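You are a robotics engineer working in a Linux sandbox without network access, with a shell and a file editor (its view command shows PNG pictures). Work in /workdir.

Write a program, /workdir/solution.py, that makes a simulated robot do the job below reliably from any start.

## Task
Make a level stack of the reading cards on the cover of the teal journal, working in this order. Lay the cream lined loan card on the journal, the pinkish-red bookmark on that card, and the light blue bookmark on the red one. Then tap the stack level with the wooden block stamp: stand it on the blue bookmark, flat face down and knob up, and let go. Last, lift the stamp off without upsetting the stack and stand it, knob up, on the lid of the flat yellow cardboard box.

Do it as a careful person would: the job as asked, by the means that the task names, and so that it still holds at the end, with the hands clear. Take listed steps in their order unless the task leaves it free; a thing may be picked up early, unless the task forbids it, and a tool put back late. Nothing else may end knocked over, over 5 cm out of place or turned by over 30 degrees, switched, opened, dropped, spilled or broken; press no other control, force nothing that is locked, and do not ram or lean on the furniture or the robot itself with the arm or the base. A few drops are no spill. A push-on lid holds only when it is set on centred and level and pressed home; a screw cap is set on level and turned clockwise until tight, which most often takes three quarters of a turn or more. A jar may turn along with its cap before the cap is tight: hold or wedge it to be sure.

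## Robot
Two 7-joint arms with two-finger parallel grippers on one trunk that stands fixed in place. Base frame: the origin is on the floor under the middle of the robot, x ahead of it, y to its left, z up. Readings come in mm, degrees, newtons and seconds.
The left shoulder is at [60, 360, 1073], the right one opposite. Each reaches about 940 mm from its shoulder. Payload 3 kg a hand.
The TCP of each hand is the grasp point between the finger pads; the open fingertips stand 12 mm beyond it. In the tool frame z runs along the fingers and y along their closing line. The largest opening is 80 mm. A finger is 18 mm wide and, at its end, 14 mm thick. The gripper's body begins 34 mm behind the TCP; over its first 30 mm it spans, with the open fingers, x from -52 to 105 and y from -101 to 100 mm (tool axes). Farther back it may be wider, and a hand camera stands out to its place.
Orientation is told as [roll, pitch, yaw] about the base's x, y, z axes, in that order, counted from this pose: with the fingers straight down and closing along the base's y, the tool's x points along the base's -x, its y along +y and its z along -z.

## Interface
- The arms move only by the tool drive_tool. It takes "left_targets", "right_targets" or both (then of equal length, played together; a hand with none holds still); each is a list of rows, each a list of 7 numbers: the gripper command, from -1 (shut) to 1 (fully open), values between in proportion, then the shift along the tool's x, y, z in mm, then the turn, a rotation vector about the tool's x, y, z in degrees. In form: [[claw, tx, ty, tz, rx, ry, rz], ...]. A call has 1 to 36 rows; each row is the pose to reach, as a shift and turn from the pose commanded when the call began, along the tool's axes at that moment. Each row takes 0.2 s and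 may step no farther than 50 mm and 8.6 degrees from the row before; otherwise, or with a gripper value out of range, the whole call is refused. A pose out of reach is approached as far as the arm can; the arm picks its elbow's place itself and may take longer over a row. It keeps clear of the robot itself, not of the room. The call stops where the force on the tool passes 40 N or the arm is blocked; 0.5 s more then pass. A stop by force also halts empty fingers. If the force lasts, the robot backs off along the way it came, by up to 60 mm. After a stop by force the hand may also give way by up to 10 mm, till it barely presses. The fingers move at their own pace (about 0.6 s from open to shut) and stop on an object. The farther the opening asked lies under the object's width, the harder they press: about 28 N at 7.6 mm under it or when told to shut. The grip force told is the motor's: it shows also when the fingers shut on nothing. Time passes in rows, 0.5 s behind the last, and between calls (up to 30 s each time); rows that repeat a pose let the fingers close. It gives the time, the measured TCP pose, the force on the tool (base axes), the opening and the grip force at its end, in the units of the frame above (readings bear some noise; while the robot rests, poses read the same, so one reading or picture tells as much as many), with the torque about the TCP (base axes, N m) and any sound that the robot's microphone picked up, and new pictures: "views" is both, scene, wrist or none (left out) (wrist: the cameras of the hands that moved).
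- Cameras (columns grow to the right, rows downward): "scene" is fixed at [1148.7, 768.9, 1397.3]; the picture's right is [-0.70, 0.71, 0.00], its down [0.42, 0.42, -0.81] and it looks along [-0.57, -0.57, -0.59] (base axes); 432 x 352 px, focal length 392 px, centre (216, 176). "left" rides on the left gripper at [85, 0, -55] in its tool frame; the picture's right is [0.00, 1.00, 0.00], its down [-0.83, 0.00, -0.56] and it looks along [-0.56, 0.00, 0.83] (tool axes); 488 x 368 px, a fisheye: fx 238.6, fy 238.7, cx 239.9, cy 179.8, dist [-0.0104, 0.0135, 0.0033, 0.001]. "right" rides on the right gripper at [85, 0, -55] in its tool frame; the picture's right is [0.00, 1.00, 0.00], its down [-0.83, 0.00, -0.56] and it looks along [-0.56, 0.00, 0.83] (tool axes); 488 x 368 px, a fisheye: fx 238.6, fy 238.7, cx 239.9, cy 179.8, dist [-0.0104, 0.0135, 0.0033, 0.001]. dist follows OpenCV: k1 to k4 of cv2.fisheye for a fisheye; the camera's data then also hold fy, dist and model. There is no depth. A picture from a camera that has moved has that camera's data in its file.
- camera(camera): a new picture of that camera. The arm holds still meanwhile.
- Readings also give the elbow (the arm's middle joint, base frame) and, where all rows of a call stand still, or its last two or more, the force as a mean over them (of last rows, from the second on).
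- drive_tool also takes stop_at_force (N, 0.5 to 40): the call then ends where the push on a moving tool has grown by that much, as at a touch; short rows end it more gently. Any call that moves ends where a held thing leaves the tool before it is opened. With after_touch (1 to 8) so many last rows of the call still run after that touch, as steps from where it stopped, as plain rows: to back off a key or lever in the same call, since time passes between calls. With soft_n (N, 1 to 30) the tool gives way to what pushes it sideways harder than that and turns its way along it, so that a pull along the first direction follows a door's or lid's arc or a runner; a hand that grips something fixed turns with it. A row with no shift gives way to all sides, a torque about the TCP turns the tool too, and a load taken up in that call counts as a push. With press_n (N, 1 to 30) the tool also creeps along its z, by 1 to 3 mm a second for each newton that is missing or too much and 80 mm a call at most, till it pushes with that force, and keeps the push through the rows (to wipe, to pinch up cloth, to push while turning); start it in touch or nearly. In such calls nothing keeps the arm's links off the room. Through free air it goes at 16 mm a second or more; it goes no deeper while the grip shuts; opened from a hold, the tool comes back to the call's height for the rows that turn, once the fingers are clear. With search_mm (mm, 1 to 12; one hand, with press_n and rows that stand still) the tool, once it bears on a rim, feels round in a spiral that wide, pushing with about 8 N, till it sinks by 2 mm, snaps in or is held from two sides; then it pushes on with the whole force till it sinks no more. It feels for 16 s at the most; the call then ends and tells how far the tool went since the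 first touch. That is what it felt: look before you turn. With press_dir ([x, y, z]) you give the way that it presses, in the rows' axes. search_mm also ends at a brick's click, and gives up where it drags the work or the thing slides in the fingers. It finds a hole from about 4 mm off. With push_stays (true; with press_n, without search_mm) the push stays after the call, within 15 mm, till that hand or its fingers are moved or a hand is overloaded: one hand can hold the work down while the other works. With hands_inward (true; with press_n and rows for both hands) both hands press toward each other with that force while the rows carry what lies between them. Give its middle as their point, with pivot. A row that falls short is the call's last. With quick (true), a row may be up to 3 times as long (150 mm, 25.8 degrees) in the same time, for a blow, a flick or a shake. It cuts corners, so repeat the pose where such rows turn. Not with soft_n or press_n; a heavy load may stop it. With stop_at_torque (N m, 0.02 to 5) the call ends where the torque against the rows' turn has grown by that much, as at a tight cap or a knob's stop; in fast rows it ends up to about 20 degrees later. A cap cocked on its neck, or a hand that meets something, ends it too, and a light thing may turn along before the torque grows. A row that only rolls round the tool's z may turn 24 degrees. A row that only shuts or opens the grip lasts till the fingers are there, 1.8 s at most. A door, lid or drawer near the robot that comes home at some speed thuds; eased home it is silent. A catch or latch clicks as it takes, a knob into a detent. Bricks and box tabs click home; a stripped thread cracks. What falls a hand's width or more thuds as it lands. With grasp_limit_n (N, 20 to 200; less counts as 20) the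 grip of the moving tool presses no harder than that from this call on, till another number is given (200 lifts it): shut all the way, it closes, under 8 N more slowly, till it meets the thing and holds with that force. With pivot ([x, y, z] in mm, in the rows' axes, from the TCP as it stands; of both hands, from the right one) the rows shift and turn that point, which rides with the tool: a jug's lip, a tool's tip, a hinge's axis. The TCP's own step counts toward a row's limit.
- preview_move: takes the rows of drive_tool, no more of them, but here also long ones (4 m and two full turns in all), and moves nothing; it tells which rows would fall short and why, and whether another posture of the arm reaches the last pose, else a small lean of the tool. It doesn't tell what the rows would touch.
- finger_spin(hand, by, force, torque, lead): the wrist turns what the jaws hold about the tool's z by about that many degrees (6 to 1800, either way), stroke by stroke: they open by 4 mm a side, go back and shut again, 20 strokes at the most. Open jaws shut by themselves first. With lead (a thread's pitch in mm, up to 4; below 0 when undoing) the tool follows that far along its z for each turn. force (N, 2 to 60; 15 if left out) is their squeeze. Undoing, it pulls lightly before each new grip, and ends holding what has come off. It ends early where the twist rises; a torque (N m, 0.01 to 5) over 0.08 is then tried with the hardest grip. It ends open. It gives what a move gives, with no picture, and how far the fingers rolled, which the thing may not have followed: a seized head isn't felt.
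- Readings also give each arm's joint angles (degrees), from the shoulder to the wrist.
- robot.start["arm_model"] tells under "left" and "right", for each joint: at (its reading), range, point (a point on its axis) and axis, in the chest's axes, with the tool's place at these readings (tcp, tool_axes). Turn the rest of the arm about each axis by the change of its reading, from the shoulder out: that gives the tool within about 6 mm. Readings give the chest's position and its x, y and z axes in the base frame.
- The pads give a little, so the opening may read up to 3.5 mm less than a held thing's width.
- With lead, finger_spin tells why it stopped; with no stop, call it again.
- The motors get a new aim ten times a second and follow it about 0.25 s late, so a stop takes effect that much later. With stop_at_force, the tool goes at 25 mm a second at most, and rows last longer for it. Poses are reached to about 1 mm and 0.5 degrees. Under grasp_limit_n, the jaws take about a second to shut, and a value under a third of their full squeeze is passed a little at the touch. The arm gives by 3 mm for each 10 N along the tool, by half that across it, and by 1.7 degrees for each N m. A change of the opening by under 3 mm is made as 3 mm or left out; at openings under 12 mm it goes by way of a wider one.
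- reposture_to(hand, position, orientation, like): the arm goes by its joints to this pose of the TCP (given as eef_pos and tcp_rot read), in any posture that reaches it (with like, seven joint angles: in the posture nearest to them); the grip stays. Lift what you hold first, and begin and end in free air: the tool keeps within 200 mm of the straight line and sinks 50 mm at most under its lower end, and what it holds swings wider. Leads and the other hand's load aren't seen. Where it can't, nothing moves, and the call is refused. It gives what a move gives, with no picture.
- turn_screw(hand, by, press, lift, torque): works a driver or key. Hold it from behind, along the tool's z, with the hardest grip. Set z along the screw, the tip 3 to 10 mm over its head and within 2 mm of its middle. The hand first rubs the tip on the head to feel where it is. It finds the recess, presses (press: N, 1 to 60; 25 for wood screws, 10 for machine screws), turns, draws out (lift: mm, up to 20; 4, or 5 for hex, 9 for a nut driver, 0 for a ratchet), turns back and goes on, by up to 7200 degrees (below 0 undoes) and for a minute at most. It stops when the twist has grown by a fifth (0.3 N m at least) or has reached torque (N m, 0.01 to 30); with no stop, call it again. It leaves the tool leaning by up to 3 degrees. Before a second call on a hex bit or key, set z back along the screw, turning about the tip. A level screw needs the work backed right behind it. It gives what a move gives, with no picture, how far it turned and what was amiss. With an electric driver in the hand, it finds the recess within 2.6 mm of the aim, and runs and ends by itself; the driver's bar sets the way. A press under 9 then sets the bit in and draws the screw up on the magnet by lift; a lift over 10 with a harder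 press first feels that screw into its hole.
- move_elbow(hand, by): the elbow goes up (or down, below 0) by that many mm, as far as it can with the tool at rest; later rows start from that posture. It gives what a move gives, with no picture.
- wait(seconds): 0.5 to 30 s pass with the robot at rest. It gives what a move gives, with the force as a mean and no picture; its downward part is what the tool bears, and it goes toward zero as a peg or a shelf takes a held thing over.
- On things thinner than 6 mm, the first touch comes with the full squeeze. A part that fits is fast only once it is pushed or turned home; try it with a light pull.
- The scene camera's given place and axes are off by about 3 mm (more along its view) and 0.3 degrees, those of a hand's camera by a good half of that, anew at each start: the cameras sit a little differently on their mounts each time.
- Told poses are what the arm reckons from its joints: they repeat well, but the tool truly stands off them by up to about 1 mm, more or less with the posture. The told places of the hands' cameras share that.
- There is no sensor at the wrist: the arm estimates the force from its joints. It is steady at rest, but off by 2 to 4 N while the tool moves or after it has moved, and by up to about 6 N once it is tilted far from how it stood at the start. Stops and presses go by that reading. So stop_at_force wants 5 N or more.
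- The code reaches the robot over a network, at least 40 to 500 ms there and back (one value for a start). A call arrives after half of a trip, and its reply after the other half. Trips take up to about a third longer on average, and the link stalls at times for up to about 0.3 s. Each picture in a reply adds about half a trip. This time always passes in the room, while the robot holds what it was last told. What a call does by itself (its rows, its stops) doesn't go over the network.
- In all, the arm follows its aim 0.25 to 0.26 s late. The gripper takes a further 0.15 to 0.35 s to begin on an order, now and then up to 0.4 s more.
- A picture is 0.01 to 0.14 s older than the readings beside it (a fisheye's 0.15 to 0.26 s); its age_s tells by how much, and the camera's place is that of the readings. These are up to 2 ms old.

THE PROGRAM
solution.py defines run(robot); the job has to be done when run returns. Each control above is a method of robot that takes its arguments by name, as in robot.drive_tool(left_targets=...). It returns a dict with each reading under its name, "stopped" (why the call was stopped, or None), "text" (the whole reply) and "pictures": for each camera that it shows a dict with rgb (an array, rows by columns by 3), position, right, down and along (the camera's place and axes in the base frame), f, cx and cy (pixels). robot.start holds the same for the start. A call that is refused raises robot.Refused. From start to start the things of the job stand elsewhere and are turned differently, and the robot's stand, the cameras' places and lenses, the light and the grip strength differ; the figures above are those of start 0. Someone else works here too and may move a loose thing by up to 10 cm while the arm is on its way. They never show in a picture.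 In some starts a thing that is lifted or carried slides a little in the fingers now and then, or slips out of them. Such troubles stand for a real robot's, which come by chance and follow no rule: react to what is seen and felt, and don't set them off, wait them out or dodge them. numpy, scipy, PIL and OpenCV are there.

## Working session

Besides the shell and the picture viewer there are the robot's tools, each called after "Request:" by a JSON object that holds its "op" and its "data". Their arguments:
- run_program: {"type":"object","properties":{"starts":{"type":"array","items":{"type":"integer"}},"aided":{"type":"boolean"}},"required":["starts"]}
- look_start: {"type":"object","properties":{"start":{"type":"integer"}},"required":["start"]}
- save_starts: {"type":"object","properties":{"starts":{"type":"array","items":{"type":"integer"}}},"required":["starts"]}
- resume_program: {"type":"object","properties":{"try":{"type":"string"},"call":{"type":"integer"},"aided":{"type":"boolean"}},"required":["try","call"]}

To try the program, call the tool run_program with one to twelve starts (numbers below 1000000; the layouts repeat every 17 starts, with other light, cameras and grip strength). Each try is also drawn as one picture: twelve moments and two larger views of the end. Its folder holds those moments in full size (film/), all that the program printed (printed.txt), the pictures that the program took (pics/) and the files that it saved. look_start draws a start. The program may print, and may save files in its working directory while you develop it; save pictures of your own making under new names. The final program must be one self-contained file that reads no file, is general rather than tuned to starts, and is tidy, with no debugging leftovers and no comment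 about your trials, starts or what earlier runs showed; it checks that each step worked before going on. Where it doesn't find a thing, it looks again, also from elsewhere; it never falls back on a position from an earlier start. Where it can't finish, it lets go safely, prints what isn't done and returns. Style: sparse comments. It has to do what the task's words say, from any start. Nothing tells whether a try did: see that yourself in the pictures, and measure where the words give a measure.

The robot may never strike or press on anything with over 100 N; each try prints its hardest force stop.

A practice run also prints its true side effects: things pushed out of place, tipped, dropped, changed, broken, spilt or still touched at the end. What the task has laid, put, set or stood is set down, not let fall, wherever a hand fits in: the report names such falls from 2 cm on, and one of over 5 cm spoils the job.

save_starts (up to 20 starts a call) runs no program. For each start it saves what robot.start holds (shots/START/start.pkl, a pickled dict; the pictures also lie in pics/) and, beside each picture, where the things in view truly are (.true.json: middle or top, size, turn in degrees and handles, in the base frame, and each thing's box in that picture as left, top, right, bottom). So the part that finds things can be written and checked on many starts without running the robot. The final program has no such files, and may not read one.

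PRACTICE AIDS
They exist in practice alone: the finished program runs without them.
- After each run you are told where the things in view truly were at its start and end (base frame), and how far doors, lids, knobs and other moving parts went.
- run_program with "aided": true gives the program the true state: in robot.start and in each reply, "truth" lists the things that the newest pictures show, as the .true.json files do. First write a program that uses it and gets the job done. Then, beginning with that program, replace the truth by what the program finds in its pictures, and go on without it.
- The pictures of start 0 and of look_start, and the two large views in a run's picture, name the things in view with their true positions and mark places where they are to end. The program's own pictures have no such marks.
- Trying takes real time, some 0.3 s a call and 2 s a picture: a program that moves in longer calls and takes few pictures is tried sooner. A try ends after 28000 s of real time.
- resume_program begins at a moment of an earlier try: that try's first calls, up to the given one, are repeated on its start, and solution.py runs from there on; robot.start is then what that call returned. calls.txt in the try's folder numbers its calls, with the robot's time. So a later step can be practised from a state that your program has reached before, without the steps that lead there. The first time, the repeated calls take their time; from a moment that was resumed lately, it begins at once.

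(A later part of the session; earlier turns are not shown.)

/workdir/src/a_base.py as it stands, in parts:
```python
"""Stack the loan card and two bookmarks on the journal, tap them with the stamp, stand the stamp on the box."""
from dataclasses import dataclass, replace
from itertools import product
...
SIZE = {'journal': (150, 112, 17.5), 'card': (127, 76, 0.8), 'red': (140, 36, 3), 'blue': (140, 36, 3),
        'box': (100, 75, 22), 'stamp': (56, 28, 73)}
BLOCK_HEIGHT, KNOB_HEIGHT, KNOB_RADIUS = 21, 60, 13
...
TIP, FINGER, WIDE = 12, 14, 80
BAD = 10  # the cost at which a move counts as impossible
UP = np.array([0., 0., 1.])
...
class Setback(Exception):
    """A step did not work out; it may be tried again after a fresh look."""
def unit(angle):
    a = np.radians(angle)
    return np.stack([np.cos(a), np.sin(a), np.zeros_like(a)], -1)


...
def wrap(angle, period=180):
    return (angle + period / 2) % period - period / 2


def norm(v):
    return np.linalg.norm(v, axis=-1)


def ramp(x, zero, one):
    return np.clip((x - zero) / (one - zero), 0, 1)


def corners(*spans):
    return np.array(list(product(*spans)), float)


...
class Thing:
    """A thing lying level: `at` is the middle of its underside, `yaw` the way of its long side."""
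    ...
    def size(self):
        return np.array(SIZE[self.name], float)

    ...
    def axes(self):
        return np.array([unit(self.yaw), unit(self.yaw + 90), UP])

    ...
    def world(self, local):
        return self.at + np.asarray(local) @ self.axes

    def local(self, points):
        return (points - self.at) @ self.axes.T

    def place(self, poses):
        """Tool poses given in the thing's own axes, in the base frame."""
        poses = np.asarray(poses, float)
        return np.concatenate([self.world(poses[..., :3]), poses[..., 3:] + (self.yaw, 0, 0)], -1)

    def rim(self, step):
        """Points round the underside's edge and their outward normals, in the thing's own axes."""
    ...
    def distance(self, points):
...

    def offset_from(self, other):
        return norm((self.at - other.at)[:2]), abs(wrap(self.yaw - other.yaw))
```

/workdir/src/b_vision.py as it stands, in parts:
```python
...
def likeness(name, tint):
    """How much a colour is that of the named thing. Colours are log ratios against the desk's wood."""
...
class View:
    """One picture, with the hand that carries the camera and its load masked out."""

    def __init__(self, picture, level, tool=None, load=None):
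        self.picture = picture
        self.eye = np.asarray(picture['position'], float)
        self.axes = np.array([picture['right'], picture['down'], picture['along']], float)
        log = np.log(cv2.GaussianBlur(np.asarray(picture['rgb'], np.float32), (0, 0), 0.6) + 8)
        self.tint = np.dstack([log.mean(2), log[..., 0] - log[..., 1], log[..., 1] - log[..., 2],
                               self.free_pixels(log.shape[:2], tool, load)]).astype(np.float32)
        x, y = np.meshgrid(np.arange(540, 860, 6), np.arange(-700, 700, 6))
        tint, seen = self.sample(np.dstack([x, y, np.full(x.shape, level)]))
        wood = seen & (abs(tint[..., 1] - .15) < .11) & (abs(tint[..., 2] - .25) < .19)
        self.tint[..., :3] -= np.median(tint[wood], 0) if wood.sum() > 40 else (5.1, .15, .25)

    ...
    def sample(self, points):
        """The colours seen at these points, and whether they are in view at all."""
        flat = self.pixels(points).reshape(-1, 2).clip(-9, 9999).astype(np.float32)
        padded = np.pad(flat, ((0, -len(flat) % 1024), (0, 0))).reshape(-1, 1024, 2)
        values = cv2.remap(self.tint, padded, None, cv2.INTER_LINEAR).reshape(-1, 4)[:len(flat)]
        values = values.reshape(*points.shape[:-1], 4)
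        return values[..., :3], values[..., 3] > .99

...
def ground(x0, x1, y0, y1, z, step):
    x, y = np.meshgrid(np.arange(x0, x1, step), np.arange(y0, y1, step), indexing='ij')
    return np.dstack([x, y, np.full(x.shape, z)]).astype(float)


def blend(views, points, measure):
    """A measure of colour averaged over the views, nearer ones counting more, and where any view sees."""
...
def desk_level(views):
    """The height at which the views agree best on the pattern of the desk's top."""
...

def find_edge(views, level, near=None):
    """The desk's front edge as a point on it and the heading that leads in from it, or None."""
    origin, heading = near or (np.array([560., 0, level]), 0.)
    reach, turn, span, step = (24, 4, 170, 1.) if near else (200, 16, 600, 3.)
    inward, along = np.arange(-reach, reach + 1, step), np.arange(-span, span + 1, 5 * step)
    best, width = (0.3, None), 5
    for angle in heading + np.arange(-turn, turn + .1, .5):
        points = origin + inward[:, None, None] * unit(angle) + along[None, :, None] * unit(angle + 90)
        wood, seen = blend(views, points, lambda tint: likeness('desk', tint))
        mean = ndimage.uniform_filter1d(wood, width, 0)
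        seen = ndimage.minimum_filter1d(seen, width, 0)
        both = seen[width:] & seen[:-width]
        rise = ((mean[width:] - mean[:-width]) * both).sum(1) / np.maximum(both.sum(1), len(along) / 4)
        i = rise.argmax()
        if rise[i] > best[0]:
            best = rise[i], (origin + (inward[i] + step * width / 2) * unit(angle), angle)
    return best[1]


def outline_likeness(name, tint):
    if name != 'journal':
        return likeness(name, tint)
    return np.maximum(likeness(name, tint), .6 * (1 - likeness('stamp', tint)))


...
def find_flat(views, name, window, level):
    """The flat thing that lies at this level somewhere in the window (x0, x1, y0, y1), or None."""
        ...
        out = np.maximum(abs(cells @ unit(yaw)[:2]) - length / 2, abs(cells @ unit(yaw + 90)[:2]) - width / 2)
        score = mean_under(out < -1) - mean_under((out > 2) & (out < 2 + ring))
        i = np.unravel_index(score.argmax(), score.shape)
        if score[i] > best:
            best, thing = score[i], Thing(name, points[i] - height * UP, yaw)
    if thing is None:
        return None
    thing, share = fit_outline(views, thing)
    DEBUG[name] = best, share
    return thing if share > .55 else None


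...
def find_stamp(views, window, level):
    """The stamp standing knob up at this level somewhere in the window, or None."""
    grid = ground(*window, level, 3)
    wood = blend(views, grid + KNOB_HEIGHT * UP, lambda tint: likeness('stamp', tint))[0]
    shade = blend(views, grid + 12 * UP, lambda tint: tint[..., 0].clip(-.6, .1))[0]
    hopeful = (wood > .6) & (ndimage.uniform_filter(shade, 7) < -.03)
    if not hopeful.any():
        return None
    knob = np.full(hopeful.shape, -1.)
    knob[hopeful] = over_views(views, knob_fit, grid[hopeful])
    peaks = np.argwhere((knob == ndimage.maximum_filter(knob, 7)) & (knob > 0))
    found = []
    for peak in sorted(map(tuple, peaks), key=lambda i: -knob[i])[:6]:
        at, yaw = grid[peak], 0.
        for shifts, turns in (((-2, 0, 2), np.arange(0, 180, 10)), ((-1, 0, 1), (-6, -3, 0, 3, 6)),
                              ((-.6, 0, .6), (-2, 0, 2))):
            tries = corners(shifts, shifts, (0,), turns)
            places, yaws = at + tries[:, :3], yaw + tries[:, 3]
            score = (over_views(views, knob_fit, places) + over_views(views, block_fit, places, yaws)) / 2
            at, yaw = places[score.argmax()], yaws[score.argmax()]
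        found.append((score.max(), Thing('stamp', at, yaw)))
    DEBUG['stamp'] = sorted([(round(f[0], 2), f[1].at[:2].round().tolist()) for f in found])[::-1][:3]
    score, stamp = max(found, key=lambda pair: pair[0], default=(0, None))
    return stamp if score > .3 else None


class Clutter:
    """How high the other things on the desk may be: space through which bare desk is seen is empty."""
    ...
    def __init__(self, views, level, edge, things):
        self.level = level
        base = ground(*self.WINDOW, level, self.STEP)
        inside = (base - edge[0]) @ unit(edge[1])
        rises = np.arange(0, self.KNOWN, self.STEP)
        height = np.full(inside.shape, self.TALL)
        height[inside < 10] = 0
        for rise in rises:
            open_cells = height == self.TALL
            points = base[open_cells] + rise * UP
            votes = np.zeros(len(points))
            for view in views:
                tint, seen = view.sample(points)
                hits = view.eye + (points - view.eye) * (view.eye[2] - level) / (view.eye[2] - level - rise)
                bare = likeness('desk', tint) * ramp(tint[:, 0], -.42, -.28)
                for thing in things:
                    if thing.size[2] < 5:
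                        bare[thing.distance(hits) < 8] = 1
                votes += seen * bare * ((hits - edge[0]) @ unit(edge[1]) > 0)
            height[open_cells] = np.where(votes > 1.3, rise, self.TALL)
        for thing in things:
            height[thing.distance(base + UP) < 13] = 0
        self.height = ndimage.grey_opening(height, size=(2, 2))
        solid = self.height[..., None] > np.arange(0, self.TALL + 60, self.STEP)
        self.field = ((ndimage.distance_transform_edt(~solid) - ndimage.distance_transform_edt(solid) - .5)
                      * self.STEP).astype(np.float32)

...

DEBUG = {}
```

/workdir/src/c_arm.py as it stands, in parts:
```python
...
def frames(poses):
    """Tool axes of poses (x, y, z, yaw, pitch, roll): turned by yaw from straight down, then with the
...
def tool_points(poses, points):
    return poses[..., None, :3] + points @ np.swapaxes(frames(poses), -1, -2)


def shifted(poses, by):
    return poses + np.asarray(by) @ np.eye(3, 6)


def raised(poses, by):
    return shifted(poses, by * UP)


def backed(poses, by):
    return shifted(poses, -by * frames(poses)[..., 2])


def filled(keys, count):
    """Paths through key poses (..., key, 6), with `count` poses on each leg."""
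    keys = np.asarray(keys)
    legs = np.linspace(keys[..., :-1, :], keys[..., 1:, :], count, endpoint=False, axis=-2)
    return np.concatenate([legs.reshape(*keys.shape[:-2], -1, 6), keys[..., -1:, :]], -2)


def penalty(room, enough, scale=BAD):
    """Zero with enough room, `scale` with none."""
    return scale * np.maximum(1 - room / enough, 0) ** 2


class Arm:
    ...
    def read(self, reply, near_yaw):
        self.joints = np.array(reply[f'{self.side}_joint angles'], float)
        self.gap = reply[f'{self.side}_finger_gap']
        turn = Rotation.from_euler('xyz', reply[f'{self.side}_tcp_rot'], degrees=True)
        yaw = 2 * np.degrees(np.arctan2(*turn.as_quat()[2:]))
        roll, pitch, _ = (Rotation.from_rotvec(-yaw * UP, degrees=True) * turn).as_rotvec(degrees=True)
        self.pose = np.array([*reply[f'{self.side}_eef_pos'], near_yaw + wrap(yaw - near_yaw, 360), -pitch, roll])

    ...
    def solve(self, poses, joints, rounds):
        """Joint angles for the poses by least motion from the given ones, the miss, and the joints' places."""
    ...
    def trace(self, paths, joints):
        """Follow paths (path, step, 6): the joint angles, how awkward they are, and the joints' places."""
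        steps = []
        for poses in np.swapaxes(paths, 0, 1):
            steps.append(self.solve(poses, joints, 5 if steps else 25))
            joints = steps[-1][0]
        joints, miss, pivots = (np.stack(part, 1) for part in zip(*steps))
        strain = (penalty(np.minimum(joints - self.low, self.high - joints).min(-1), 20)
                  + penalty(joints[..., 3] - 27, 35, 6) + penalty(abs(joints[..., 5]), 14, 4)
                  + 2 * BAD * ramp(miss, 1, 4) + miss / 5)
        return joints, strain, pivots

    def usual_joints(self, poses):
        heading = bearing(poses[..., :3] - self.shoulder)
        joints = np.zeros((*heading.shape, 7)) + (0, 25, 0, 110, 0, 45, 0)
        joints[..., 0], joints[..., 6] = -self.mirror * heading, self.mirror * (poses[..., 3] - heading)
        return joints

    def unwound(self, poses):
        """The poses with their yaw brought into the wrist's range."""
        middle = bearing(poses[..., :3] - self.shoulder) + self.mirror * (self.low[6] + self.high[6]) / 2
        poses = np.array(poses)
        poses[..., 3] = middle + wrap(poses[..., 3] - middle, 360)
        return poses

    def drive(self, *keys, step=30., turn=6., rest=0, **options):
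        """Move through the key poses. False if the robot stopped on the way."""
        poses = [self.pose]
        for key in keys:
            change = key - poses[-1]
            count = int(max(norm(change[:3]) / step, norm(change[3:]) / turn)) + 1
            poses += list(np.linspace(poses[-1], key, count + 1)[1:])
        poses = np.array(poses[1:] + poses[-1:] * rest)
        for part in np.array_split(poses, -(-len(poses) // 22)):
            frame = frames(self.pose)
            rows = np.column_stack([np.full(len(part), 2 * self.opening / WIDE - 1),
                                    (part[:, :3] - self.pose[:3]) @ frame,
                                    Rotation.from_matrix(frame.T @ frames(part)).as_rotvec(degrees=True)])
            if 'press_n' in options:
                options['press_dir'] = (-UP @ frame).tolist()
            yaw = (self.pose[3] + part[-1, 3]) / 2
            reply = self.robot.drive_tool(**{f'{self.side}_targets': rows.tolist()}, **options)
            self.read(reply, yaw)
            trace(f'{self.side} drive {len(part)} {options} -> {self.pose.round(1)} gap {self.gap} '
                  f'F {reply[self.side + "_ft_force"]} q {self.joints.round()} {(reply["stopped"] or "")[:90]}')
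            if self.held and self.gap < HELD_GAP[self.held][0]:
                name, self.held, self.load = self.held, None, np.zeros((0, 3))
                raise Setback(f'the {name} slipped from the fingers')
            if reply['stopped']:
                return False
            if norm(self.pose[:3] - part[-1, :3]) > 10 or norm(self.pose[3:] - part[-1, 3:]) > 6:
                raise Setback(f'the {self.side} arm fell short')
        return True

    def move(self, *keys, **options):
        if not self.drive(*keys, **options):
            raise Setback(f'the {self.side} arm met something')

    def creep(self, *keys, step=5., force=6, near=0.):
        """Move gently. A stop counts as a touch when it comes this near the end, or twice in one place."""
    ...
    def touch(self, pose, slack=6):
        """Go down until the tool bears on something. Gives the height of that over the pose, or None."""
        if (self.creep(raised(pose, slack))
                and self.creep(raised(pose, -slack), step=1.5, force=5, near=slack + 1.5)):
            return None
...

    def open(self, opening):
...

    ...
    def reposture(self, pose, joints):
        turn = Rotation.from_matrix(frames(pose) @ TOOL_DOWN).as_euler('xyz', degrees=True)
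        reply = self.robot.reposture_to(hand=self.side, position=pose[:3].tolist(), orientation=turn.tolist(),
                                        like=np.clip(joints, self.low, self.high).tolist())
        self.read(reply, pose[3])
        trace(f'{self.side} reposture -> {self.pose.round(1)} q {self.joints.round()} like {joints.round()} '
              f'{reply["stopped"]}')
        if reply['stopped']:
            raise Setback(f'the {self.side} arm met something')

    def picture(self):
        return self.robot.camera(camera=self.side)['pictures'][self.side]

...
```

View /workdir/dev/o.png

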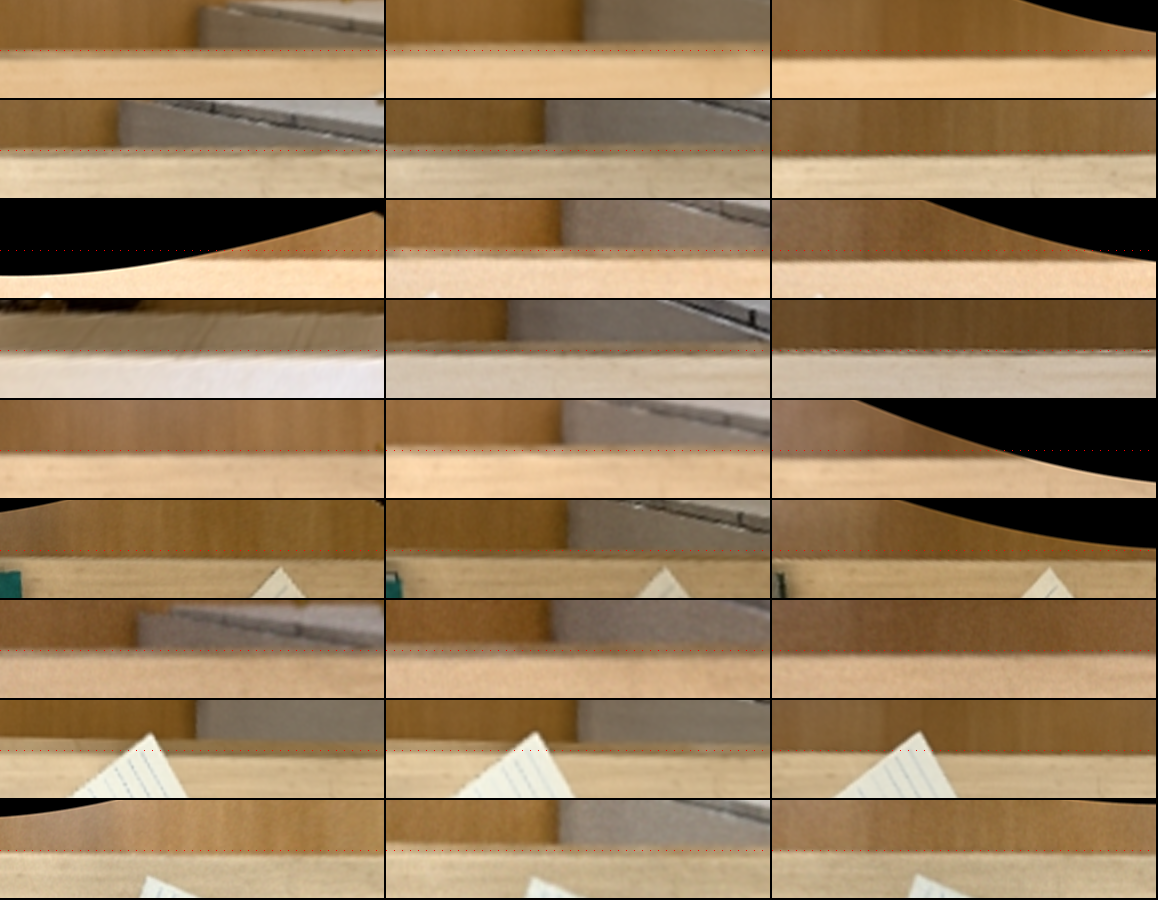

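```bash
cd /workdir && python3 - <<'E'
import re
p='/workdir/src/b_vision.py'
s=open(p).read()
a=s.index("def find_edge"); b=s.index("def outline_likeness")
s=s[:a]+'''def find_edge(views, level):
    """The desk's front edge as a point on it and the heading that leads in from it, or None."""
    origin, step, width, front_face = np.array([560., 0, level]), 3, 5, 4
    inward, along = np.arange(-200, 201, step), np.arange(-600, 601, 15)
    best, edge = .25, None
    for angle in np.arange(-16, 16.1, .5):
        points = origin + inward[:, None, None] * unit(angle) + along[None, :, None] * unit(angle + 90)
        wood, seen = blend(views, points, lambda tint: likeness('desk', tint))
        mean = ndimage.uniform_filter1d(wood, width, 0)
        seen = ndimage.minimum_filter1d(seen, width, 0)
        both = seen[width:] & seen[:-width]
        rise = ((mean[width:] - mean[:-width]) * both).sum(1) / np.maximum(both.sum(1), len(along) / 4)
        if rise.max() > best:
            depth = inward[rise.argmax()] + step * width / 2 + front_face
            best, edge = rise.max(), (origin + depth * unit(angle), angle)
    dbg('edge', best, edge)  #DBG
    return edge


'''+s[b:]
s=s.replace("def __init__(self, picture, level, tool=None, load=None):","def __init__(self, picture, tool=None, load=None):")
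s=s.replace('''        x, y = np.meshgrid(np.arange(540, 860, 6), np.arange(-700, 700, 6))
        tint, seen = self.sample(np.dstack([x, y, np.full(x.shape, level)]))
''','''        tint, seen = self.sample(ground(540, 860, -700, 700, 760, 6))
''')
s=s.replace("    DEBUG[name] = best, share\n","    dbg('flat', name, round(float(best), 2), round(float(share), 2), thing.at.round(1), round(thing.yaw, 1))  #DBG\n")
s=re.sub(r"    DEBUG\['stamp'\] = (.*)\n", lambda m:"    dbg('stamp', str("+m.group(1)+").replace('np.float64', ''))  #DBG\n", s)
s=s.replace("return stamp if score > .3 else None","return stamp if score > .48 else None")
s=s.replace("\nDEBUG = {}\n","").rstrip()+"\n"
s=s.replace('''        solid = self.height[..., None] > np.arange(0, self.TALL + 60, self.STEP)
''','''        rises = np.arange(0, self.TALL + 60, self.STEP)
        from_tall = self.STEP * ndimage.distance_transform_edt(self.height < self.TALL)
        overhang = 40 * ramp(rises, self.KNOWN, self.KNOWN + 100) * (rises < self.TALL)
        solid = (self.height[..., None] > rises) | (from_tall[..., None] < overhang)
''')
open(p,'w').write(s)

p='/workdir/src/c_arm.py'
s=open(p).read()
s=s.replace('''            trace(f'{self.side} drive {len(part)} {options} -> {self.pose.round(1)} gap {self.gap} '
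                  f'F {reply[self.side + "_ft_force"]} q {self.joints.round()} {(reply["stopped"] or "")[:90]}')
''','''            dbg_drive(self, part, options, reply)  #DBG
''')
s=s.replace('''        trace(f'{self.side} reposture -> {self.pose.round(1)} q {self.joints.round()} like {joints.round()} '
              f'{reply["stopped"]}')
''','''        dbg(self.side, 'reposture', self.pose.round(1), self.joints.round(), 'like', joints.round(), reply['stopped'])  #DBG
''')
a=s.index("    def picture(self):")
s=s[:a]+'''    def look(self):
        picture = self.robot.camera(camera=self.side)['pictures'][self.side]
        dbg_picture(self, picture)  #DBG
        return self.view(picture, tool_points(self.pose, self.load) if self.held else None)

    def view(self, picture, load=None):
        return View(picture, (self.pose[:3], frames(self.pose), self.gap), load)
'''
s=s.replace('''penalty(abs(joints[..., 5]), 14, 4)
                  + 2 * BAD''','''penalty(abs(joints[..., 5]), 14, 4)
                  + penalty(80 - abs(joints[..., 2]), 45, 5) + 2 * BAD''')
s=s.replace('''    def drive(self, *keys''','''    def onward(self, poses):
        """The poses of a path, turned by whole turns so that it starts near the present yaw."""
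        poses = np.array(poses)
        poses[..., 3] -= 360 * round((poses.flat[3] - self.pose[3]) / 360)
        return poses

    def is_at(self, pose, mm=15, degrees=8):
        return norm(self.pose[:3] - pose[:3]) < mm and norm(self.pose[3:] - pose[3:]) < degrees

    def drive(self, *keys''')
s=s.replace("if norm(self.pose[:3] - part[-1, :3]) > 10 or norm(self.pose[3:] - part[-1, 3:]) > 6:","if not self.is_at(part[-1], 10, 6):")
open(p,'w').write(s)
p='/workdir/src/a_base.py'
s=open(p).read()
s=s.replace('''    def offset_from(self, other):
        return norm((self.at - other.at)[:2]), abs(wrap(self.yaw - other.yaw))
''','''    def covers(self, point):
        return (abs(self.local(point)[:2]) < self.size[:2] / 2).all()

    def toward(self, goal, share):
        return Thing(self.name, self.at + share * (goal.at - self.at), self.yaw + share * wrap(goal.yaw - self.yaw))
''')
s=s.replace("from dataclasses import dataclass, replace","from dataclasses import dataclass")
open(p,'w').write(s)
E
cat > src/d_plan.py <<'E'


# ---------------------------------------------------------------- planning

STACK = ('journal', 'card', 'red', 'blue')
BOTTOM_UP = ('box', *STACK, 'stamp')
HOVER, CARRY, OVERHANG = 70, 20, 40
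OPENING = {'red': 52, 'blue': 52, 'stamp': 60}
# Spheres (x, y, z, radius) round the gripper's body, its camera and the wrist, in the tool's axes.
BODY = np.array([(0, y, -54, 22) for y in range(-80, 81, 32)] + [(0, y, -80, 30) for y in range(-72, 73, 36)]
                + [(-36, 0, -52, 20), (-36, 0, -80, 20), (55, 0, -70, 14), (90, 0, -58, 22),
                   (0, 0, -130, 60), (0, 0, -190, 55), (0, 0, -245, 55)], float)


def finger_points(opening):
    return np.array([(x, side * (opening / 2 + y), z) for side in (-1, 1) for x in (-9, 0, 9)
                     for y, z in ((0, TIP), (FINGER, TIP), (FINGER, -5), (25, -22))], float)


def tip_grips(places, height, yaws, pitches):
    """Poses in a thing's axes with the lowest edge of the fingertips at this height, and what each costs."""
    grips = corners(places, (0,), (height,), yaws, pitches, (0,))
    costs = abs(grips[:, 0]) / 20 + abs(grips[:, 4]) / 5
    return shifted(backed(grips, TIP), np.outer(9 * abs(np.sin(np.radians(grips[:, 4]))), UP)), costs


def holding_grips(name):
    if name != 'stamp':
        return tip_grips((-40, -20, 0, 20, 40), 0, (0, 180), (-15, 0, 15))
    grips = corners((0,), (0,), (KNOB_HEIGHT,), range(0, 360, 15), (-50, -40, -30, -15, 0, 15, 30, 40, 50), (0,))
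    return grips, abs(grips[:, 4]) / 20


def card_grip(side, slope, lift):
    """The pose in the card's axes that holds its near end, sloping down to a far end this much lifted."""
    length, angle = SIZE['card'][0], np.radians(slope)
    at = np.array([length / 2, 0, lift]) + (length - TIP) * np.array([-np.cos(angle), 0, np.sin(angle)])
    return np.array([*at, 90 * side, 0, side * (slope - 90)])


def card_keys(side):
    """Key poses in the card's axes: to take it at the desk's edge, to raise it, and to lay it down."""
    grip, steep = card_grip(side, 0, .9), card_grip(side, 45, 0)
    take = [shifted(steep, (-70, 0, 120)), backed(grip, 38), grip]
    lift = [grip, card_grip(side, 16, 3), card_grip(side, 32, 5), card_grip(side, 32, SIZE['journal'][2] + CARRY)]
    lower_tip = tool_points(steep, np.array([[0, side * (WIDE / 2 + FINGER), TIP]]))[0]
    steep = shifted(steep, (2 - SIZE['card'][0] / 2, 0, 3) - lower_tip)
    lay = [card_grip(side, 32, CARRY), card_grip(side, 32, 1.5), steep, shifted(steep, (-25, 0, 0)),
           shifted(steep, (-35, 0, 70))]
    return np.array(take), np.array(lift), shifted(np.array(lay), (-4, 0, 0))


@dataclass
class Plan:
    cost: float
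    arm: Arm
    grip: np.ndarray
    goal: Thing
    opening: float


def cheapest(plans):
    return min((plan for plan in plans if np.isfinite(plan.cost)), key=lambda plan: plan.cost, default=None)


class Desk:
    """What is known of the desk and the things on it, and what moves among them cost."""

    def __init__(self, level, edge):
        self.level, (self.edge, self.heading) = level, edge
        self.things, self.clutter, self.mishaps = {}, None, []

    def inside(self, points):
        return (points - self.edge) @ unit(self.heading)

    def room(self, points, *skipped):
        return np.min([thing.distance(points) for name, thing in self.things.items() if name not in skipped], 0)

    def beneath(self, thing):
        lower = [self.things[name] for name in BOTTOM_UP[:BOTTOM_UP.index(thing.name)] if name in self.things]
        return [other for other in lower if other.covers(thing.at) and thing.name != 'journal']

    def recognise(self, name, views, window):
        """Look for the thing at the levels where it can lie. What lies on the journal moves with it."""
        def find(level):
            return find_stamp(views, window, level) if name == 'stamp' else find_flat(views, name, window, level)
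        known = self.things.get(name)
        levels = [known.at[2] if known else self.level]
        if name not in ('journal', 'box'):
            levels += [z for z in (self.level, self.level + 21) if abs(z - levels[0]) > 8]
        thing = next(filter(None, map(find, levels)), None)
        if thing is None:
            return False
        level = max([self.level] + [other.top[2] for other in self.beneath(thing)])
        if abs(level - thing.at[2]) > 2:
            thing = find(level) or thing
        thing.at[2] = level
        if known:
            thing.yaw = known.yaw + wrap(thing.yaw - known.yaw)
        for rider in self.things.values():
            if name == 'journal' and known and rider.at[2] > known.top[2] - 1 and known.covers(rider.at):
                rider.at, rider.yaw = thing.world(known.local(rider.at)), rider.yaw + thing.yaw - known.yaw
        self.things[name] = thing
        return True

    def rests_on(self, name, support, slack):
        thing, below = self.things[name], self.things[support]
        along, across, rise = abs(below.local(thing.at) - below.size[2] * UP)
        if support == 'box':
            along, across = along / 1.5, across / 2
        askew = 0 if name == 'stamp' else abs(wrap(thing.yaw - below.yaw))
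        return rise < 1 and max(along / 10, across / 6, askew / 6) < slack

    def rate(self, arm, paths, joints, opening, name=None, supports=(), limit=BAD):
        """For each path: its cost, its least room toward unknown things and the joint angles at its end.
        The named thing is left out, and the fingers and their load may touch the supports."""
        joints, strain, pivots = arm.trace(paths, joints)
        tips = tool_points(paths, np.vstack([finger_points(opening), arm.load]))
        forearm = np.linspace(pivots[..., 4, :], pivots[..., 3, :], 4, axis=-2)
        body = np.concatenate([tool_points(paths, BODY[:, :3]), forearm], -2)
        radii = np.append(BODY[:, 3], [68] * 4)
        from_desk = np.maximum(-self.inside(body), body[..., 2] - self.level)
        room = np.minimum((np.minimum(self.room(body, name), from_desk) - radii).min(-1),
                          self.room(tips, name, *supports).min(-1))
        loose = np.minimum((self.clutter.distance(body) - radii).min(-1), self.clutter.distance(tips).min(-1))
        hard = strain + penalty(room - 2, 15)
        costs = hard + 3 * np.log1p(penalty(loose, 25, 2))
        return np.where(hard.max(1) < limit, costs.max(1) + costs.mean(1), np.inf), loose.min(1), joints[:, -1]

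    def distrust(self, poses):
        """A cost for poses like those in which something went wrong."""
        return sum(6 * np.exp(-(norm(poses[..., :3] - pose[:3]) / 60) ** 2 - (norm(poses[..., 3:] - pose[3:]) / 40) ** 2)
                   for pose in self.mishaps)

    def rate_grips(self, arm, thing, grips, opening):
        poses = arm.unwound(thing.place(grips))
        paths = filled(np.stack([backed(poses, HOVER), poses], 1), 2)
        supports = [other.name for other in self.beneath(thing)]
        costs = self.rate(arm, paths, arm.usual_joints(poses), opening, thing.name, supports)[0]
        return costs + self.distrust(poses) + norm(poses - arm.pose) / 150, poses

    def plan_put(self, arm, grips, costs, goals):
        plans = []
        for goal, extra in goals:
            total = costs + extra + self.rate_grips(arm, goal, grips, OPENING[goal.name])[0]
            plans.append(Plan(total.min(), arm, grips[total.argmin()], goal, OPENING[goal.name]))
        return cheapest(plans)

    def plan_carry(self, arms, name, goals):
        grips, extra = holding_grips(name)
        plans = []
        for arm in arms:
            costs = extra + self.rate_grips(arm, self.things[name], grips, OPENING[name])[0]
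            usable = np.isfinite(costs)
            if usable.any():
                plans.append(self.plan_put(arm, grips[usable], costs[usable], goals))
        return cheapest(filter(None, plans))

    def plan_shove(self, arms, name, goals):
        """Fingertips press on the flat thing and drag it; only wide ones can turn it."""
        thing, plans = self.things[name], []
        supports = [other.name for other in self.beneath(thing)]
        for goal, extra in goals:
            stations = [thing.toward(goal, share) for share in np.linspace(0, 1, 7)]
            rims = np.array([station.world(thing.rim(10)[0] + UP / 2) for station in stations])
            for room, scale in ((self.room(rims, name, *supports), BAD), (self.clutter.distance(rims), 4)):
                extra += penalty(room[1:].min() + max(0, 10 - room[0].min()), 20, scale)
            for arm, opening in product(arms if extra < 2 * BAD else (), (WIDE, 20)):
                places, yaws = ((0,), (90, 270)) if opening == WIDE else ((-25, 0, 25), (0, 90, 180, 270))
                grips, costs = tip_grips(places, thing.size[2], yaws, (-35, -20, 0, 20, 35))
                paths = np.stack([station.place(grips) for station in stations], 1)
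                paths += arm.unwound(paths[:, :1]) - paths[:, :1]
                on_desk = self.inside(tool_points(paths, finger_points(opening)[1::4])).min((1, 2)) > 8
                paths = np.concatenate([backed(paths[:, :1], HOVER), paths], 1)
                costs += self.rate(arm, paths, arm.usual_joints(paths[:, 0]), opening, name, supports)[0]
                costs += np.where(on_desk, extra, np.inf) + self.distrust(paths[:, 1])
                costs += norm(paths[:, 0] - arm.pose) / 150 + (opening < WIDE) * abs(wrap(goal.yaw - thing.yaw))
                plans.append(Plan(costs.min(), arm, grips[costs.argmin()], goal, opening))
        return cheapest(plans)

    def plan_lay(self, arm, side, lead, joints, goals):
        """The best way to lay the card after the lead poses, from each of the postures: costs and goals."""
        lay, paths, turned = card_keys(side)[2], [], []
        for goal, extra in goals:
            yaw = self.heading + wrap(goal.yaw - self.heading, 360)
            turned.append(Thing('card', goal.at, yaw))
            paths.append(filled(np.vstack([lead, turned[-1].place(lay)]), 4))
        costs = self.rate(arm, np.tile(paths, (len(joints), 1, 1)), np.repeat(joints, len(paths), 0), WIDE, 'card',
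                          ['journal'])[0].reshape(len(joints), -1) + [extra for _, extra in goals]
        return costs.min(1), [turned[i] for i in costs.argmin(1)]

    def plan_edge_grip(self, arms, card, goals):
        """The arm, the side for its camera and the posture to come in with, or None."""
        seeds = corners((0,), (45,), (-40, -20, 0, 20, 40), (150,), (-150, -100, 100, 150), (100,), (-180, -90, 0, 90))
        best, choice = np.inf, None
        for arm, side in product(arms, (-1, 1)):
            take, lift, _ = map(card.place, card_keys(side))
            joints = arm.solve(np.tile(take[-1], (len(seeds), 1)), seeds, 40)[0]
            costs, _, entries = self.rate(arm, np.tile(filled(take[::-1], 5), (len(seeds), 1, 1)), joints, 30, 'card')
            few = [i for i in np.argsort(costs)[:16] if np.isfinite(costs[i])]
            if few:
                costs = costs[few] + self.plan_lay(arm, side, lift, joints[few], goals)[0] + self.distrust(take[-1])
                dbg('edge grip', arm.side, side, costs.min().round(1), joints[few[costs.argmin()]].round())  #DBG
                if costs.min() < best:
                    best, choice = costs.min(), (arm, side, entries[few[costs.argmin()]])
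        return choice

    def plan_route(self, arm, goals):
        """Key poses of the best way to one of the goals and its room toward unknown things, or None."""
        start = arm.pose
        detours = product((0, 30, 70, 130, 210), (False, True), ((0, 0), (-70, 0), (-170, 0), (-60, 110), (-60, -110)),
                          (0, .5, 1))
        for options, good in (([(0, False, (0, 0), .5)], 2), (list(detours), np.inf)):
            routes = []
            for goal, (rise, level, aside, turned) in product(goals, options):
                first, last = raised(start, rise), raised(goal, rise)
                if level:
                    first[2] = last[2] = max(first[2], last[2])
                middle = shifted((first + last) / 2, (*aside, 0))
                middle[3:] = first[3:] + turned * (last[3:] - first[3:])
                routes.append([start, first, middle, last, goal])
            routes = np.array(routes)
            costs, loose, _ = self.rate(arm, filled(routes, 7), arm.joints, arm.opening, arm.held, limit=1.5 * BAD)
            if costs.min() < good:
                costs += norm(np.diff(routes, axis=1)).sum(1) / 200 + bool(arm.held) * routes[..., 2].max(1) / 40
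                dbg('route', len(routes), routes[costs.argmin()][1:4, :4].round().tolist(), costs.min().round(1), loose[costs.argmin()].round())  #DBG
                return routes[costs.argmin()][1:], loose[costs.argmin()]
        return None

    def goals_on(self, name, support):
        """Ways for the thing to lie on the middle of the support, each with a cost for lying askew."""
        below = self.things[support]
        turns = range(0, 360, 180 if name in ('red', 'blue') else 30)
        return [(Thing(name, below.top, below.yaw + turn), (support != 'box') * abs(wrap(turn)) / 10) for turn in turns]

    def free_spots(self, name, arms=(), count=8):
        """Clear places on the desk for the thing, within easy reach of these arms, each with a cost."""
        thing = self.things[name]
        spots = [Thing(name, self.edge + depth * unit(self.heading) + along * unit(self.heading + 90), yaw)
                 for depth, along in product(range(60, 241, 30), range(-540, 541, 30))
                 for yaw in (thing.yaw, self.heading, self.heading + 90)]
        rims = np.array([spot.world(thing.rim(20)[0] + UP) for spot in spots])
        places = np.array([spot.at for spot in spots])
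        room = np.minimum(self.room(rims, name), self.clutter.distance(rims)).min(1)
        costs = (penalty(room, 100 if name == 'stamp' else 50) + penalty(self.inside(rims).min(1), 25)
                 + norm(places - thing.at) / 150 + np.where(room > 15, 0, np.inf))
        for arm in arms:
            costs += penalty(780 - norm((places - arm.shoulder)[:, :2]), 80)
        return [(Thing(name, spots[i].at, spots[i].yaw + turn), costs[i]) for i in np.argsort(costs)[:count]
                if np.isfinite(costs[i]) for turn in (0, 180)]
E
cat > src/e_job.py <<'E'


# ---------------------------------------------------------------- the job

STEPS = (('card', 'journal', 'lay the loan card on the journal'),
         ('red', 'card', 'lay the red bookmark on the card'),
         ('blue', 'red', 'lay the blue bookmark on the red one'),
         ('stamp', 'blue', 'tap the stack with the stamp'),
         ('stamp', 'box', 'stand the stamp on the box'))
SURVEY = np.array([(520, 200, 1090), (690, 140, 1050), (690, 340, 1050), (640, 540, 1050)], float)
WHOLE_DESK = (400, 1050, -750, 750)


def needed(value, complaint):
    if value is None:
        raise Setback(complaint)
    return value


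class Job:
    def __init__(self, robot):
        self.robot = robot
        self.arms = [Arm(robot, side) for side in ('left', 'right')]
        self.desk, self.active = None, None
        self.done = self.corrections = self.surveys = 0

    # ------------------------------------------------------------ getting about

    def travel(self, arm, *goals):
        if self.active not in (arm, None):
            self.park(self.active)
        self.active = arm
        keys, loose = needed(self.desk.plan_route(arm, goals), f'the {arm.side} arm has no way to go')
        if loose > 0:
            arm.move(*keys, step=20 if arm.held else 35, rest=1)
        elif not arm.creep(*keys, force=8):
            raise Setback(f'the {arm.side} arm met something')

    def withdraw(self, arm):
        """Up and back to where the arm is free to change its posture."""
        self.travel(arm, *[np.array([x, (arm.pose[1] + arm.home[1]) / 2, 1010, *arm.pose[3:]]) for x in (410, 470)])

    def park(self, arm):
        usual = arm.solve(arm.home[None], arm.usual_joints(arm.home), 30)[0][0]
        if abs(arm.joints[4]) > 70:
            self.withdraw(arm)
        elif not arm.is_at(arm.home):
            self.travel(arm, arm.home)
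        if abs(arm.joints - usual).max() > 25:
            arm.reposture(arm.home, usual)
        self.active = None

    # ------------------------------------------------------------ looking

    def survey(self):
        """Look over the whole desk with both hands, each time from somewhat different places."""
        aside = np.array([-35, 45, 10]) * (self.surveys % 3)
        views = [] if self.surveys else [arm.view(self.robot.start['pictures'][arm.side]) for arm in self.arms]
        self.surveys += 1
        for arm in self.arms:
            for at in SURVEY + aside:
                arm.move(np.array([*at * (1, arm.mirror, 1), 0, 0, 0]), step=45, rest=1)
                views.append(arm.look())
            arm.move(arm.home, step=45)
        overview = View(self.robot.camera(camera='scene')['pictures']['scene'])
        dbg_survey(views, overview)  #DBG
        if self.desk is None:
            try:
                self.chart(desk_level(views), views, overview)
                level = self.feel_desk()
            except Setback:
                self.desk = None
                raise
            self.chart(level, views, overview)
        else:
            self.take_stock(views, overview)

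    def chart(self, level, views, overview):
        self.desk = Desk(level, needed(find_edge(views, level), 'the edge of the desk was not found'))
        self.take_stock(views, overview)

    def take_stock(self, views, overview):
        desk = self.desk
        covered = STACK[1:min(self.done, 3)]
        missing = [name for name in BOTTOM_UP if name not in covered and not desk.recognise(name, views, WHOLE_DESK)]
        desk.clutter = Clutter(views + [overview], desk.level, (desk.edge, desk.heading), desk.things.values())
        if missing:
            raise Setback(f'not found: {", ".join(missing)}')

    def feel_desk(self):
        desk = self.desk
        near = desk.things['card'].at
        arm = min(self.arms, key=lambda arm: norm(arm.shoulder - near))
        spot = needed(next(iter(desk.free_spots('stamp', [arm], near)), None), 'the desk has no clear place')[0]
        pose = raised(np.array([*spot.at, 0, 0, 0]), TIP)
        self.travel(arm, raised(pose, 50))
        arm.open(20)
        height = arm.touch(pose, 15)
        arm.move(raised(pose, HOVER))
        return desk.level + needed(height, 'the desk was not felt') - .3

    def locate(self, arm, *names):
        """Find these things near where they were: from here, else from higher up and from the sides."""
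        origin, views = arm.pose, []
        for shift in ((0, 0, 0), (-30, 0, 80), (-50, 110, 130), (-50, -110, 130)):
            if any(shift):
                route = self.desk.plan_route(arm, [shifted(origin, shift)])
                if route is None:
                    continue
                self.travel(arm, route[0][-1])
            views.append(arm.look())
            windows = {name: np.repeat(self.desk.things[name].at[:2], 2) + (-170, 170, -170, 170) for name in names}
            names = [name for name in names if not self.desk.recognise(name, views[-1:], windows[name])]
            if not names:
                break
        if len(views) > 1:
            self.travel(arm, origin)
        if names:
            raise Setback(f'not found: {", ".join(names)}')
        return views[0]

    def approach(self, name, planner):
        """Hover over the thing as the planner wants, and look, until the plan holds."""
        looked = False
        for _ in range(6):
            plan = needed(planner(), f'there is no way to handle the {name}')
            dbg('plan', name, plan.arm.side, round(plan.cost, 1), plan.grip.round(), plan.opening, plan.goal.at.round(), round(plan.goal.yaw))  #DBG
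            hover = backed(plan.arm.unwound(self.desk.things[name].place(plan.grip)), HOVER)
            if looked and plan.arm.is_at(hover):
                return plan
            if not plan.arm.is_at(hover):
                self.travel(plan.arm, hover)
            plan.arm.open(plan.opening)
            self.locate(plan.arm, name)
            looked = True
        raise Setback(f'the {name} does not keep still')

    # ------------------------------------------------------------ handling

    def shove(self, name, goals):
        plan = self.approach(name, lambda: self.desk.plan_shove(self.arms, name, goals))
        arm, thing = plan.arm, self.desk.things[name]
        path = arm.onward([thing.toward(plan.goal, share).place(plan.grip) for share in np.linspace(0, 1, 5)])
        arm.open(plan.opening)
        arm.move(backed(path[0], HOVER - 15))
        height = needed(arm.touch(path[0]), f'the {name} was not felt')
        if height > 12:
            raise Setback(f'something is in the way over the {name}')
        force = 12 if plan.opening == WIDE else 6
        arm.move(arm.pose, rest=2, press_n=force)
        arm.move(*raised(path[1:], height), step=5, turn=3.5, rest=1, press_n=force)
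        arm.move(raised(arm.pose, 15), backed(path[-1], HOVER), step=15, rest=1)
        self.desk.things[name] = thing.toward(plan.goal, 1)
        self.locate(arm, *[other.name for other in self.desk.beneath(thing)[:1]], name)

    def pick(self, arm, thing, grip):
        pose = arm.onward(thing.place(grip))
        arm.move(backed(pose, HOVER - 15))
        if thing.name == 'stamp':
            if not arm.creep(pose):
                raise Setback('the fingers met something beside the stamp')
        else:
            height = arm.touch(pose)
            if height is not None and height > 2.2:
                raise Setback(f'the fingers met something beside the {thing.name}')
            floor = pose[2] + 1 if thing.at[2] > self.desk.level + 1 or height is None else -np.inf
            arm.move(raised(arm.pose, max(.3, floor - arm.pose[2])))
        arm.take(thing)
        arm.move(raised(arm.pose, CARRY + 5), step=8)

    def grip_now(self, arm, view, grip):
        """The grip on a held bookmark as the picture shows it."""
        if arm.held == 'stamp':
            return grip
        window = np.repeat(arm.pose[:2], 2) + (-110, 110, -110, 110)
        seen = find_flat([arm.view(view.picture)], arm.held, window, arm.pose[2] - grip[2])
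        if seen is None:
            return grip
        seen.yaw = arm.pose[3] - grip[3] + wrap(seen.yaw - arm.pose[3] + grip[3])
        along, across, _ = seen.local(arm.pose[:3])
        dbg('in hand', round(along, 1), round(across, 1), round(arm.pose[3] - seen.yaw, 1), 'was', grip.round(1))  #DBG
        return np.array([along, *grip[1:]]) if abs(across) < 8 and abs(along) < 70 else grip

    def put(self, arm, grip, goals, base):
        """Set the held thing down at one of the goals, which move with the named base thing."""
        name, looked = arm.held, False
        for _ in range(6):
            plan = needed(self.desk.plan_put(arm, grip[None], 0, goals()), f'there is no way to set the {name} down')
            pose = arm.unwound(plan.goal.place(grip))
            if looked and arm.is_at(raised(pose, CARRY)):
                break
            self.travel(arm, raised(pose, CARRY))
            grip, looked = self.grip_now(arm, self.locate(arm, *base), grip), True
        else:
            raise Setback(f'the place for the {name} does not keep still')
        arm.move(raised(pose, CARRY - 4))
        needed(arm.touch(pose), f'the {name} was not felt to arrive')
        arm.move(raised(arm.pose, .4))
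        arm.open(plan.opening)
        self.desk.things[name] = plan.goal
        arm.move(backed(arm.pose, HOVER), step=12, rest=2)
        self.locate(arm, *base, name)

    def carry(self, name, goals, *base):
        plan = self.approach(name, lambda: self.desk.plan_carry(self.arms, name, goals()))
        self.pick(plan.arm, self.desk.things[name], plan.grip)
        self.put(plan.arm, plan.grip, goals, base)

    def bring(self, name, support):
        """One move that gets a bookmark or the stamp onto the support, or makes that possible."""
        desk = self.desk
        if desk.plan_carry(self.arms, name, desk.goals_on(name, support)):
            self.carry(name, lambda: desk.goals_on(name, support), 'box' if support == 'box' else 'journal')
            return
        if name != 'stamp':
            stamp = desk.things.pop('stamp')
            unblocked = desk.plan_carry(self.arms, name, [(desk.things[name], 0)]) and not desk.plan_carry(self.arms, name, [])
            desk.things['stamp'] = stamp
        finisher = min(self.arms, key=lambda arm: norm(arm.shoulder - desk.things[support].at))
        spots = desk.free_spots(name, [finisher], desk.things[name].at)
        aside = desk.free_spots('stamp', [finisher], desk.things['stamp'].at)
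        if self.stamp_hinders(name, support) and desk.plan_carry(self.arms, 'stamp', aside):
            self.carry('stamp', lambda: aside)
        elif desk.plan_carry(self.arms, name, spots) or name == 'stamp':
            self.carry(name, lambda: spots)
        else:
            self.shove(name, spots)

    def stamp_hinders(self, name, support):
        desk = self.desk

        def possible():
            return [desk.plan_carry(self.arms, name, [(desk.things[name], 0)]) is not None,
                    any(desk.plan_put(arm, *holding_grips(name), desk.goals_on(name, support)) for arm in self.arms)]
        if name == 'stamp':
            return False
        with_stamp, stamp = possible(), desk.things.pop('stamp')
        without = possible()
        desk.things['stamp'] = stamp
        return with_stamp != without

    # ------------------------------------------------------------ the card

    def bring_card(self):
        """One move that gets the card nearer to lying square on the journal."""
        desk = self.desk
        card, journal = desk.things['card'], desk.things['journal']
        inward, along = unit(desk.heading), unit(desk.heading + 90)
        depth, askew = desk.inside(card.at), abs(wrap(card.yaw - desk.heading))
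        jutting = card.size[0] / 2 - OVERHANG
        if journal.covers(card.at):
            self.shove('card', [(Thing('card', journal.top, journal.yaw), 0)])
        elif askew < 10 and abs(depth - jutting) < 5:
            self.lay_card()
        else:
            turning = askew > 8
            spot = card.at + ((90 if turning else jutting) - depth) * inward
            goals = [(Thing('card', spot + aside * along, desk.heading if turning else card.yaw),
                      abs(aside) / 60 + penalty(600 - abs(spot[1] + aside), 100, 5)) for aside in range(-120, 121, 40)]
            self.shove('card', goals)

    def lay_card(self):
        desk = self.desk
        card = desk.things['card']
        card = Thing('card', card.at, desk.heading + wrap(card.yaw - desk.heading))
        arm, side, posture = needed(desk.plan_edge_grip(self.arms, card, desk.goals_on('card', 'journal')),
                                    'there is no way to take the card')
        take, lift, _ = map(card.place, card_keys(side))
        self.withdraw(arm)
        arm.open(30)
        arm.reposture(take[0], posture)
        arm.move(take[1], step=20, rest=1)
        if not arm.creep(take[2]):
            raise Setback('the fingers met something at the card')
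        arm.take(card)
        arm.move(*lift[1:], step=10, turn=4)
        self.put_card(arm, side, lambda: desk.goals_on('card', 'journal'), ['journal'])

    def put_card(self, arm, side, goals, base):
        desk, looked = self.desk, False
        for _ in range(6):
            costs, best = desk.plan_lay(arm, side, arm.pose[None], arm.joints[None], goals())
            dbg('lay', costs.round(1), best[0].at.round(), round(best[0].yaw))  #DBG
            if not np.isfinite(costs[0]):
                raise Setback('there is no way to lay the card down')
            hover, down, steep, back, out = best[0].place(card_keys(side)[2])
            if looked and arm.is_at(hover):
                break
            self.travel(arm, hover)
            self.locate(arm, *base)
            looked = True
        else:
            raise Setback('the journal does not keep still')
        arm.move(hover, down, step=5, rest=1)
        for opening in (14, 30, 55, WIDE):
            arm.open(opening)
        desk.things['card'] = best[0]
        arm.move(steep, back, step=3, turn=2)
        arm.move(out, step=15)
        self.withdraw(arm)
        above = np.array([450, arm.pose[1], 1010, 0, 0, 0])
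        arm.reposture(above, arm.solve(above[None], arm.usual_joints(above), 30)[0][0])
        self.inspect(*base, 'card')

    def inspect(self, *names):
        """Look at these things from close above the last one."""
        thing, plans = self.desk.things[names[-1]], []
        grips, extra = tip_grips((0,), thing.size[2], range(0, 360, 45), (-30, 0, 30))
        for arm in self.arms:
            costs = extra + self.desk.rate_grips(arm, thing, raised(grips, 10), WIDE)[0]
            plans.append(Plan(costs.min(), arm, grips[costs.argmin()], thing, WIDE))
        plan = needed(cheapest(plans), f'there is no way to look at the {thing.name}')
        self.travel(plan.arm, backed(plan.arm.unwound(thing.place(plan.grip)), HOVER))
        self.locate(plan.arm, *names)

    # ------------------------------------------------------------ the whole

    def advance(self):
        desk = self.desk
        top = min(self.done, 3)
        if top and not desk.rests_on(STACK[top], STACK[top - 1], 3):
            self.done, self.corrections = top - 1, 0
            return
        name, support, _ = STEPS[self.done]
        if desk.rests_on(name, support, min(1 + .6 * self.corrections, 2.5)):
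            if support == 'box':
                self.inspect('journal', 'blue')
            if desk.rests_on(STACK[top], STACK[top - 1], 3) or not top:
                self.done, self.corrections = self.done + 1, 0
                dbg('DONE', self.done)  #DBG
            return
        self.corrections += desk.things[support].covers(desk.things[name].at)
        if name == 'card':
            self.bring_card()
        else:
            self.bring(name, support)

    def let_go(self, arm):
        """Set down whatever the hand holds, open it and lift it clear."""
        if arm.held:
            arm.creep(raised(arm.pose, -400))
        arm.open(max(arm.opening, 60))
        arm.move(backed(arm.pose, 50), step=10)
        arm.move(raised(arm.pose, 40), step=10)

    def recover(self):
        arm = self.active
        if arm and self.desk:
            self.desk.mishaps.append(arm.pose)
            self.let_go(arm)
            self.park(arm)

    def work(self):
        setbacks, lost = 0, True
        for _ in range(60):
            try:
                if lost:
                    self.recover()
                    if setbacks > 6:
                        break
                    self.survey()
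                    lost = False
                if self.done == len(STEPS):
                    break
                self.advance()
            except (Setback, self.robot.Refused) as trouble:
                print('Setback:', trouble)
                setbacks, lost = setbacks + 1, True
        if self.active:
            self.park(self.active)
        for *_, step in STEPS[self.done:]:
            print('Not done:', step)


def run(robot):
    Job(robot).work()
E
python3 - <<'E'
p='/workdir/src/d_plan.py'
s=open(p).read()
s=s.replace("def free_spots(self, name, arms=(), count=8):\n        \"\"\"Clear places on the desk for the thing, within easy reach of these arms, each with a cost.\"\"\"","def free_spots(self, name, arms, near, count=8):\n        \"\"\"Clear places on the desk for the thing, near a point and in easy reach of the arms, each with a cost.\"\"\"")
s=s.replace("norm(places - thing.at) / 150","norm(places - near) / 150")
open(p,'w').write(s)
p='/workdir/src/e_job.py'
s=open(p).read()
a=s.index("        if name != 'stamp':\n            stamp = desk.things.pop"); b=s.index("        finisher =")
s=s[:a]+s[b:]
open(p,'w').write(s)
E
cat > dev/debug.py <<'E'


import pickle as _pickle, time as _time
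np.set_printoptions(suppress=True, linewidth=200)
_state = {'clock': 0, 'n': 0, 'pics': [], 'surveys': 0}
def dbg(*a):
    print(f'[{_state["n"]} {_state["clock"]:.0f}s]', *a)
def dbg_drive(arm, part, options, reply):
    _state['clock'] = reply['clock']; _state['n'] += 1
    o = {k: v for k, v in options.items() if k != 'press_dir'}
    dbg(arm.side[0], len(part), o or '', arm.pose.round(1), 'gap', arm.gap, 'F', np.round(reply[arm.side + '_ft_force']).astype(int), 'q', arm.joints.round().astype(int), (reply['stopped'] or '')[:110])
    text = reply.get('text', '')
    for line in text.splitlines():
        if 'sound' in line.lower() or 'heard' in line.lower(): dbg('   TEXT', line[:200])
def dbg_picture(arm, picture):
    _state['n'] += 1
    dbg('picture', arm.side)
    _state['pics'].append(dict(n=_state['n'], picture=dict(picture), pose=arm.pose, gap=arm.gap, held=arm.held, load=arm.load))
    if not globals().get('MOCK'): _pickle.dump(_state['pics'][-1], open(f'look{_state["n"]:03d}.pkl', 'wb'))
def dbg_survey(views, overview):
    _state['n'] += 1; _state['surveys'] += 1
    if not globals().get('MOCK'): _pickle.dump([dict(v.picture) for v in views + [overview]], open(f'views{_state["surveys"]}.pkl', 'wb'))
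E
cat > dev/build.sh <<'E'
#!/bin/bash
cd /workdir
if [ "$1" = final ]; then cat src/*.py | grep -v '#DBG$' > solution.py; else cat src/*.py dev/debug.py > solution.py; fi
python3 -m py_compile solution.py && wc -l solution.py; rm -rf __pycache__
E
chmod +x dev/build.sh; dev/build.sh
```

```text
1270 solution.py
```

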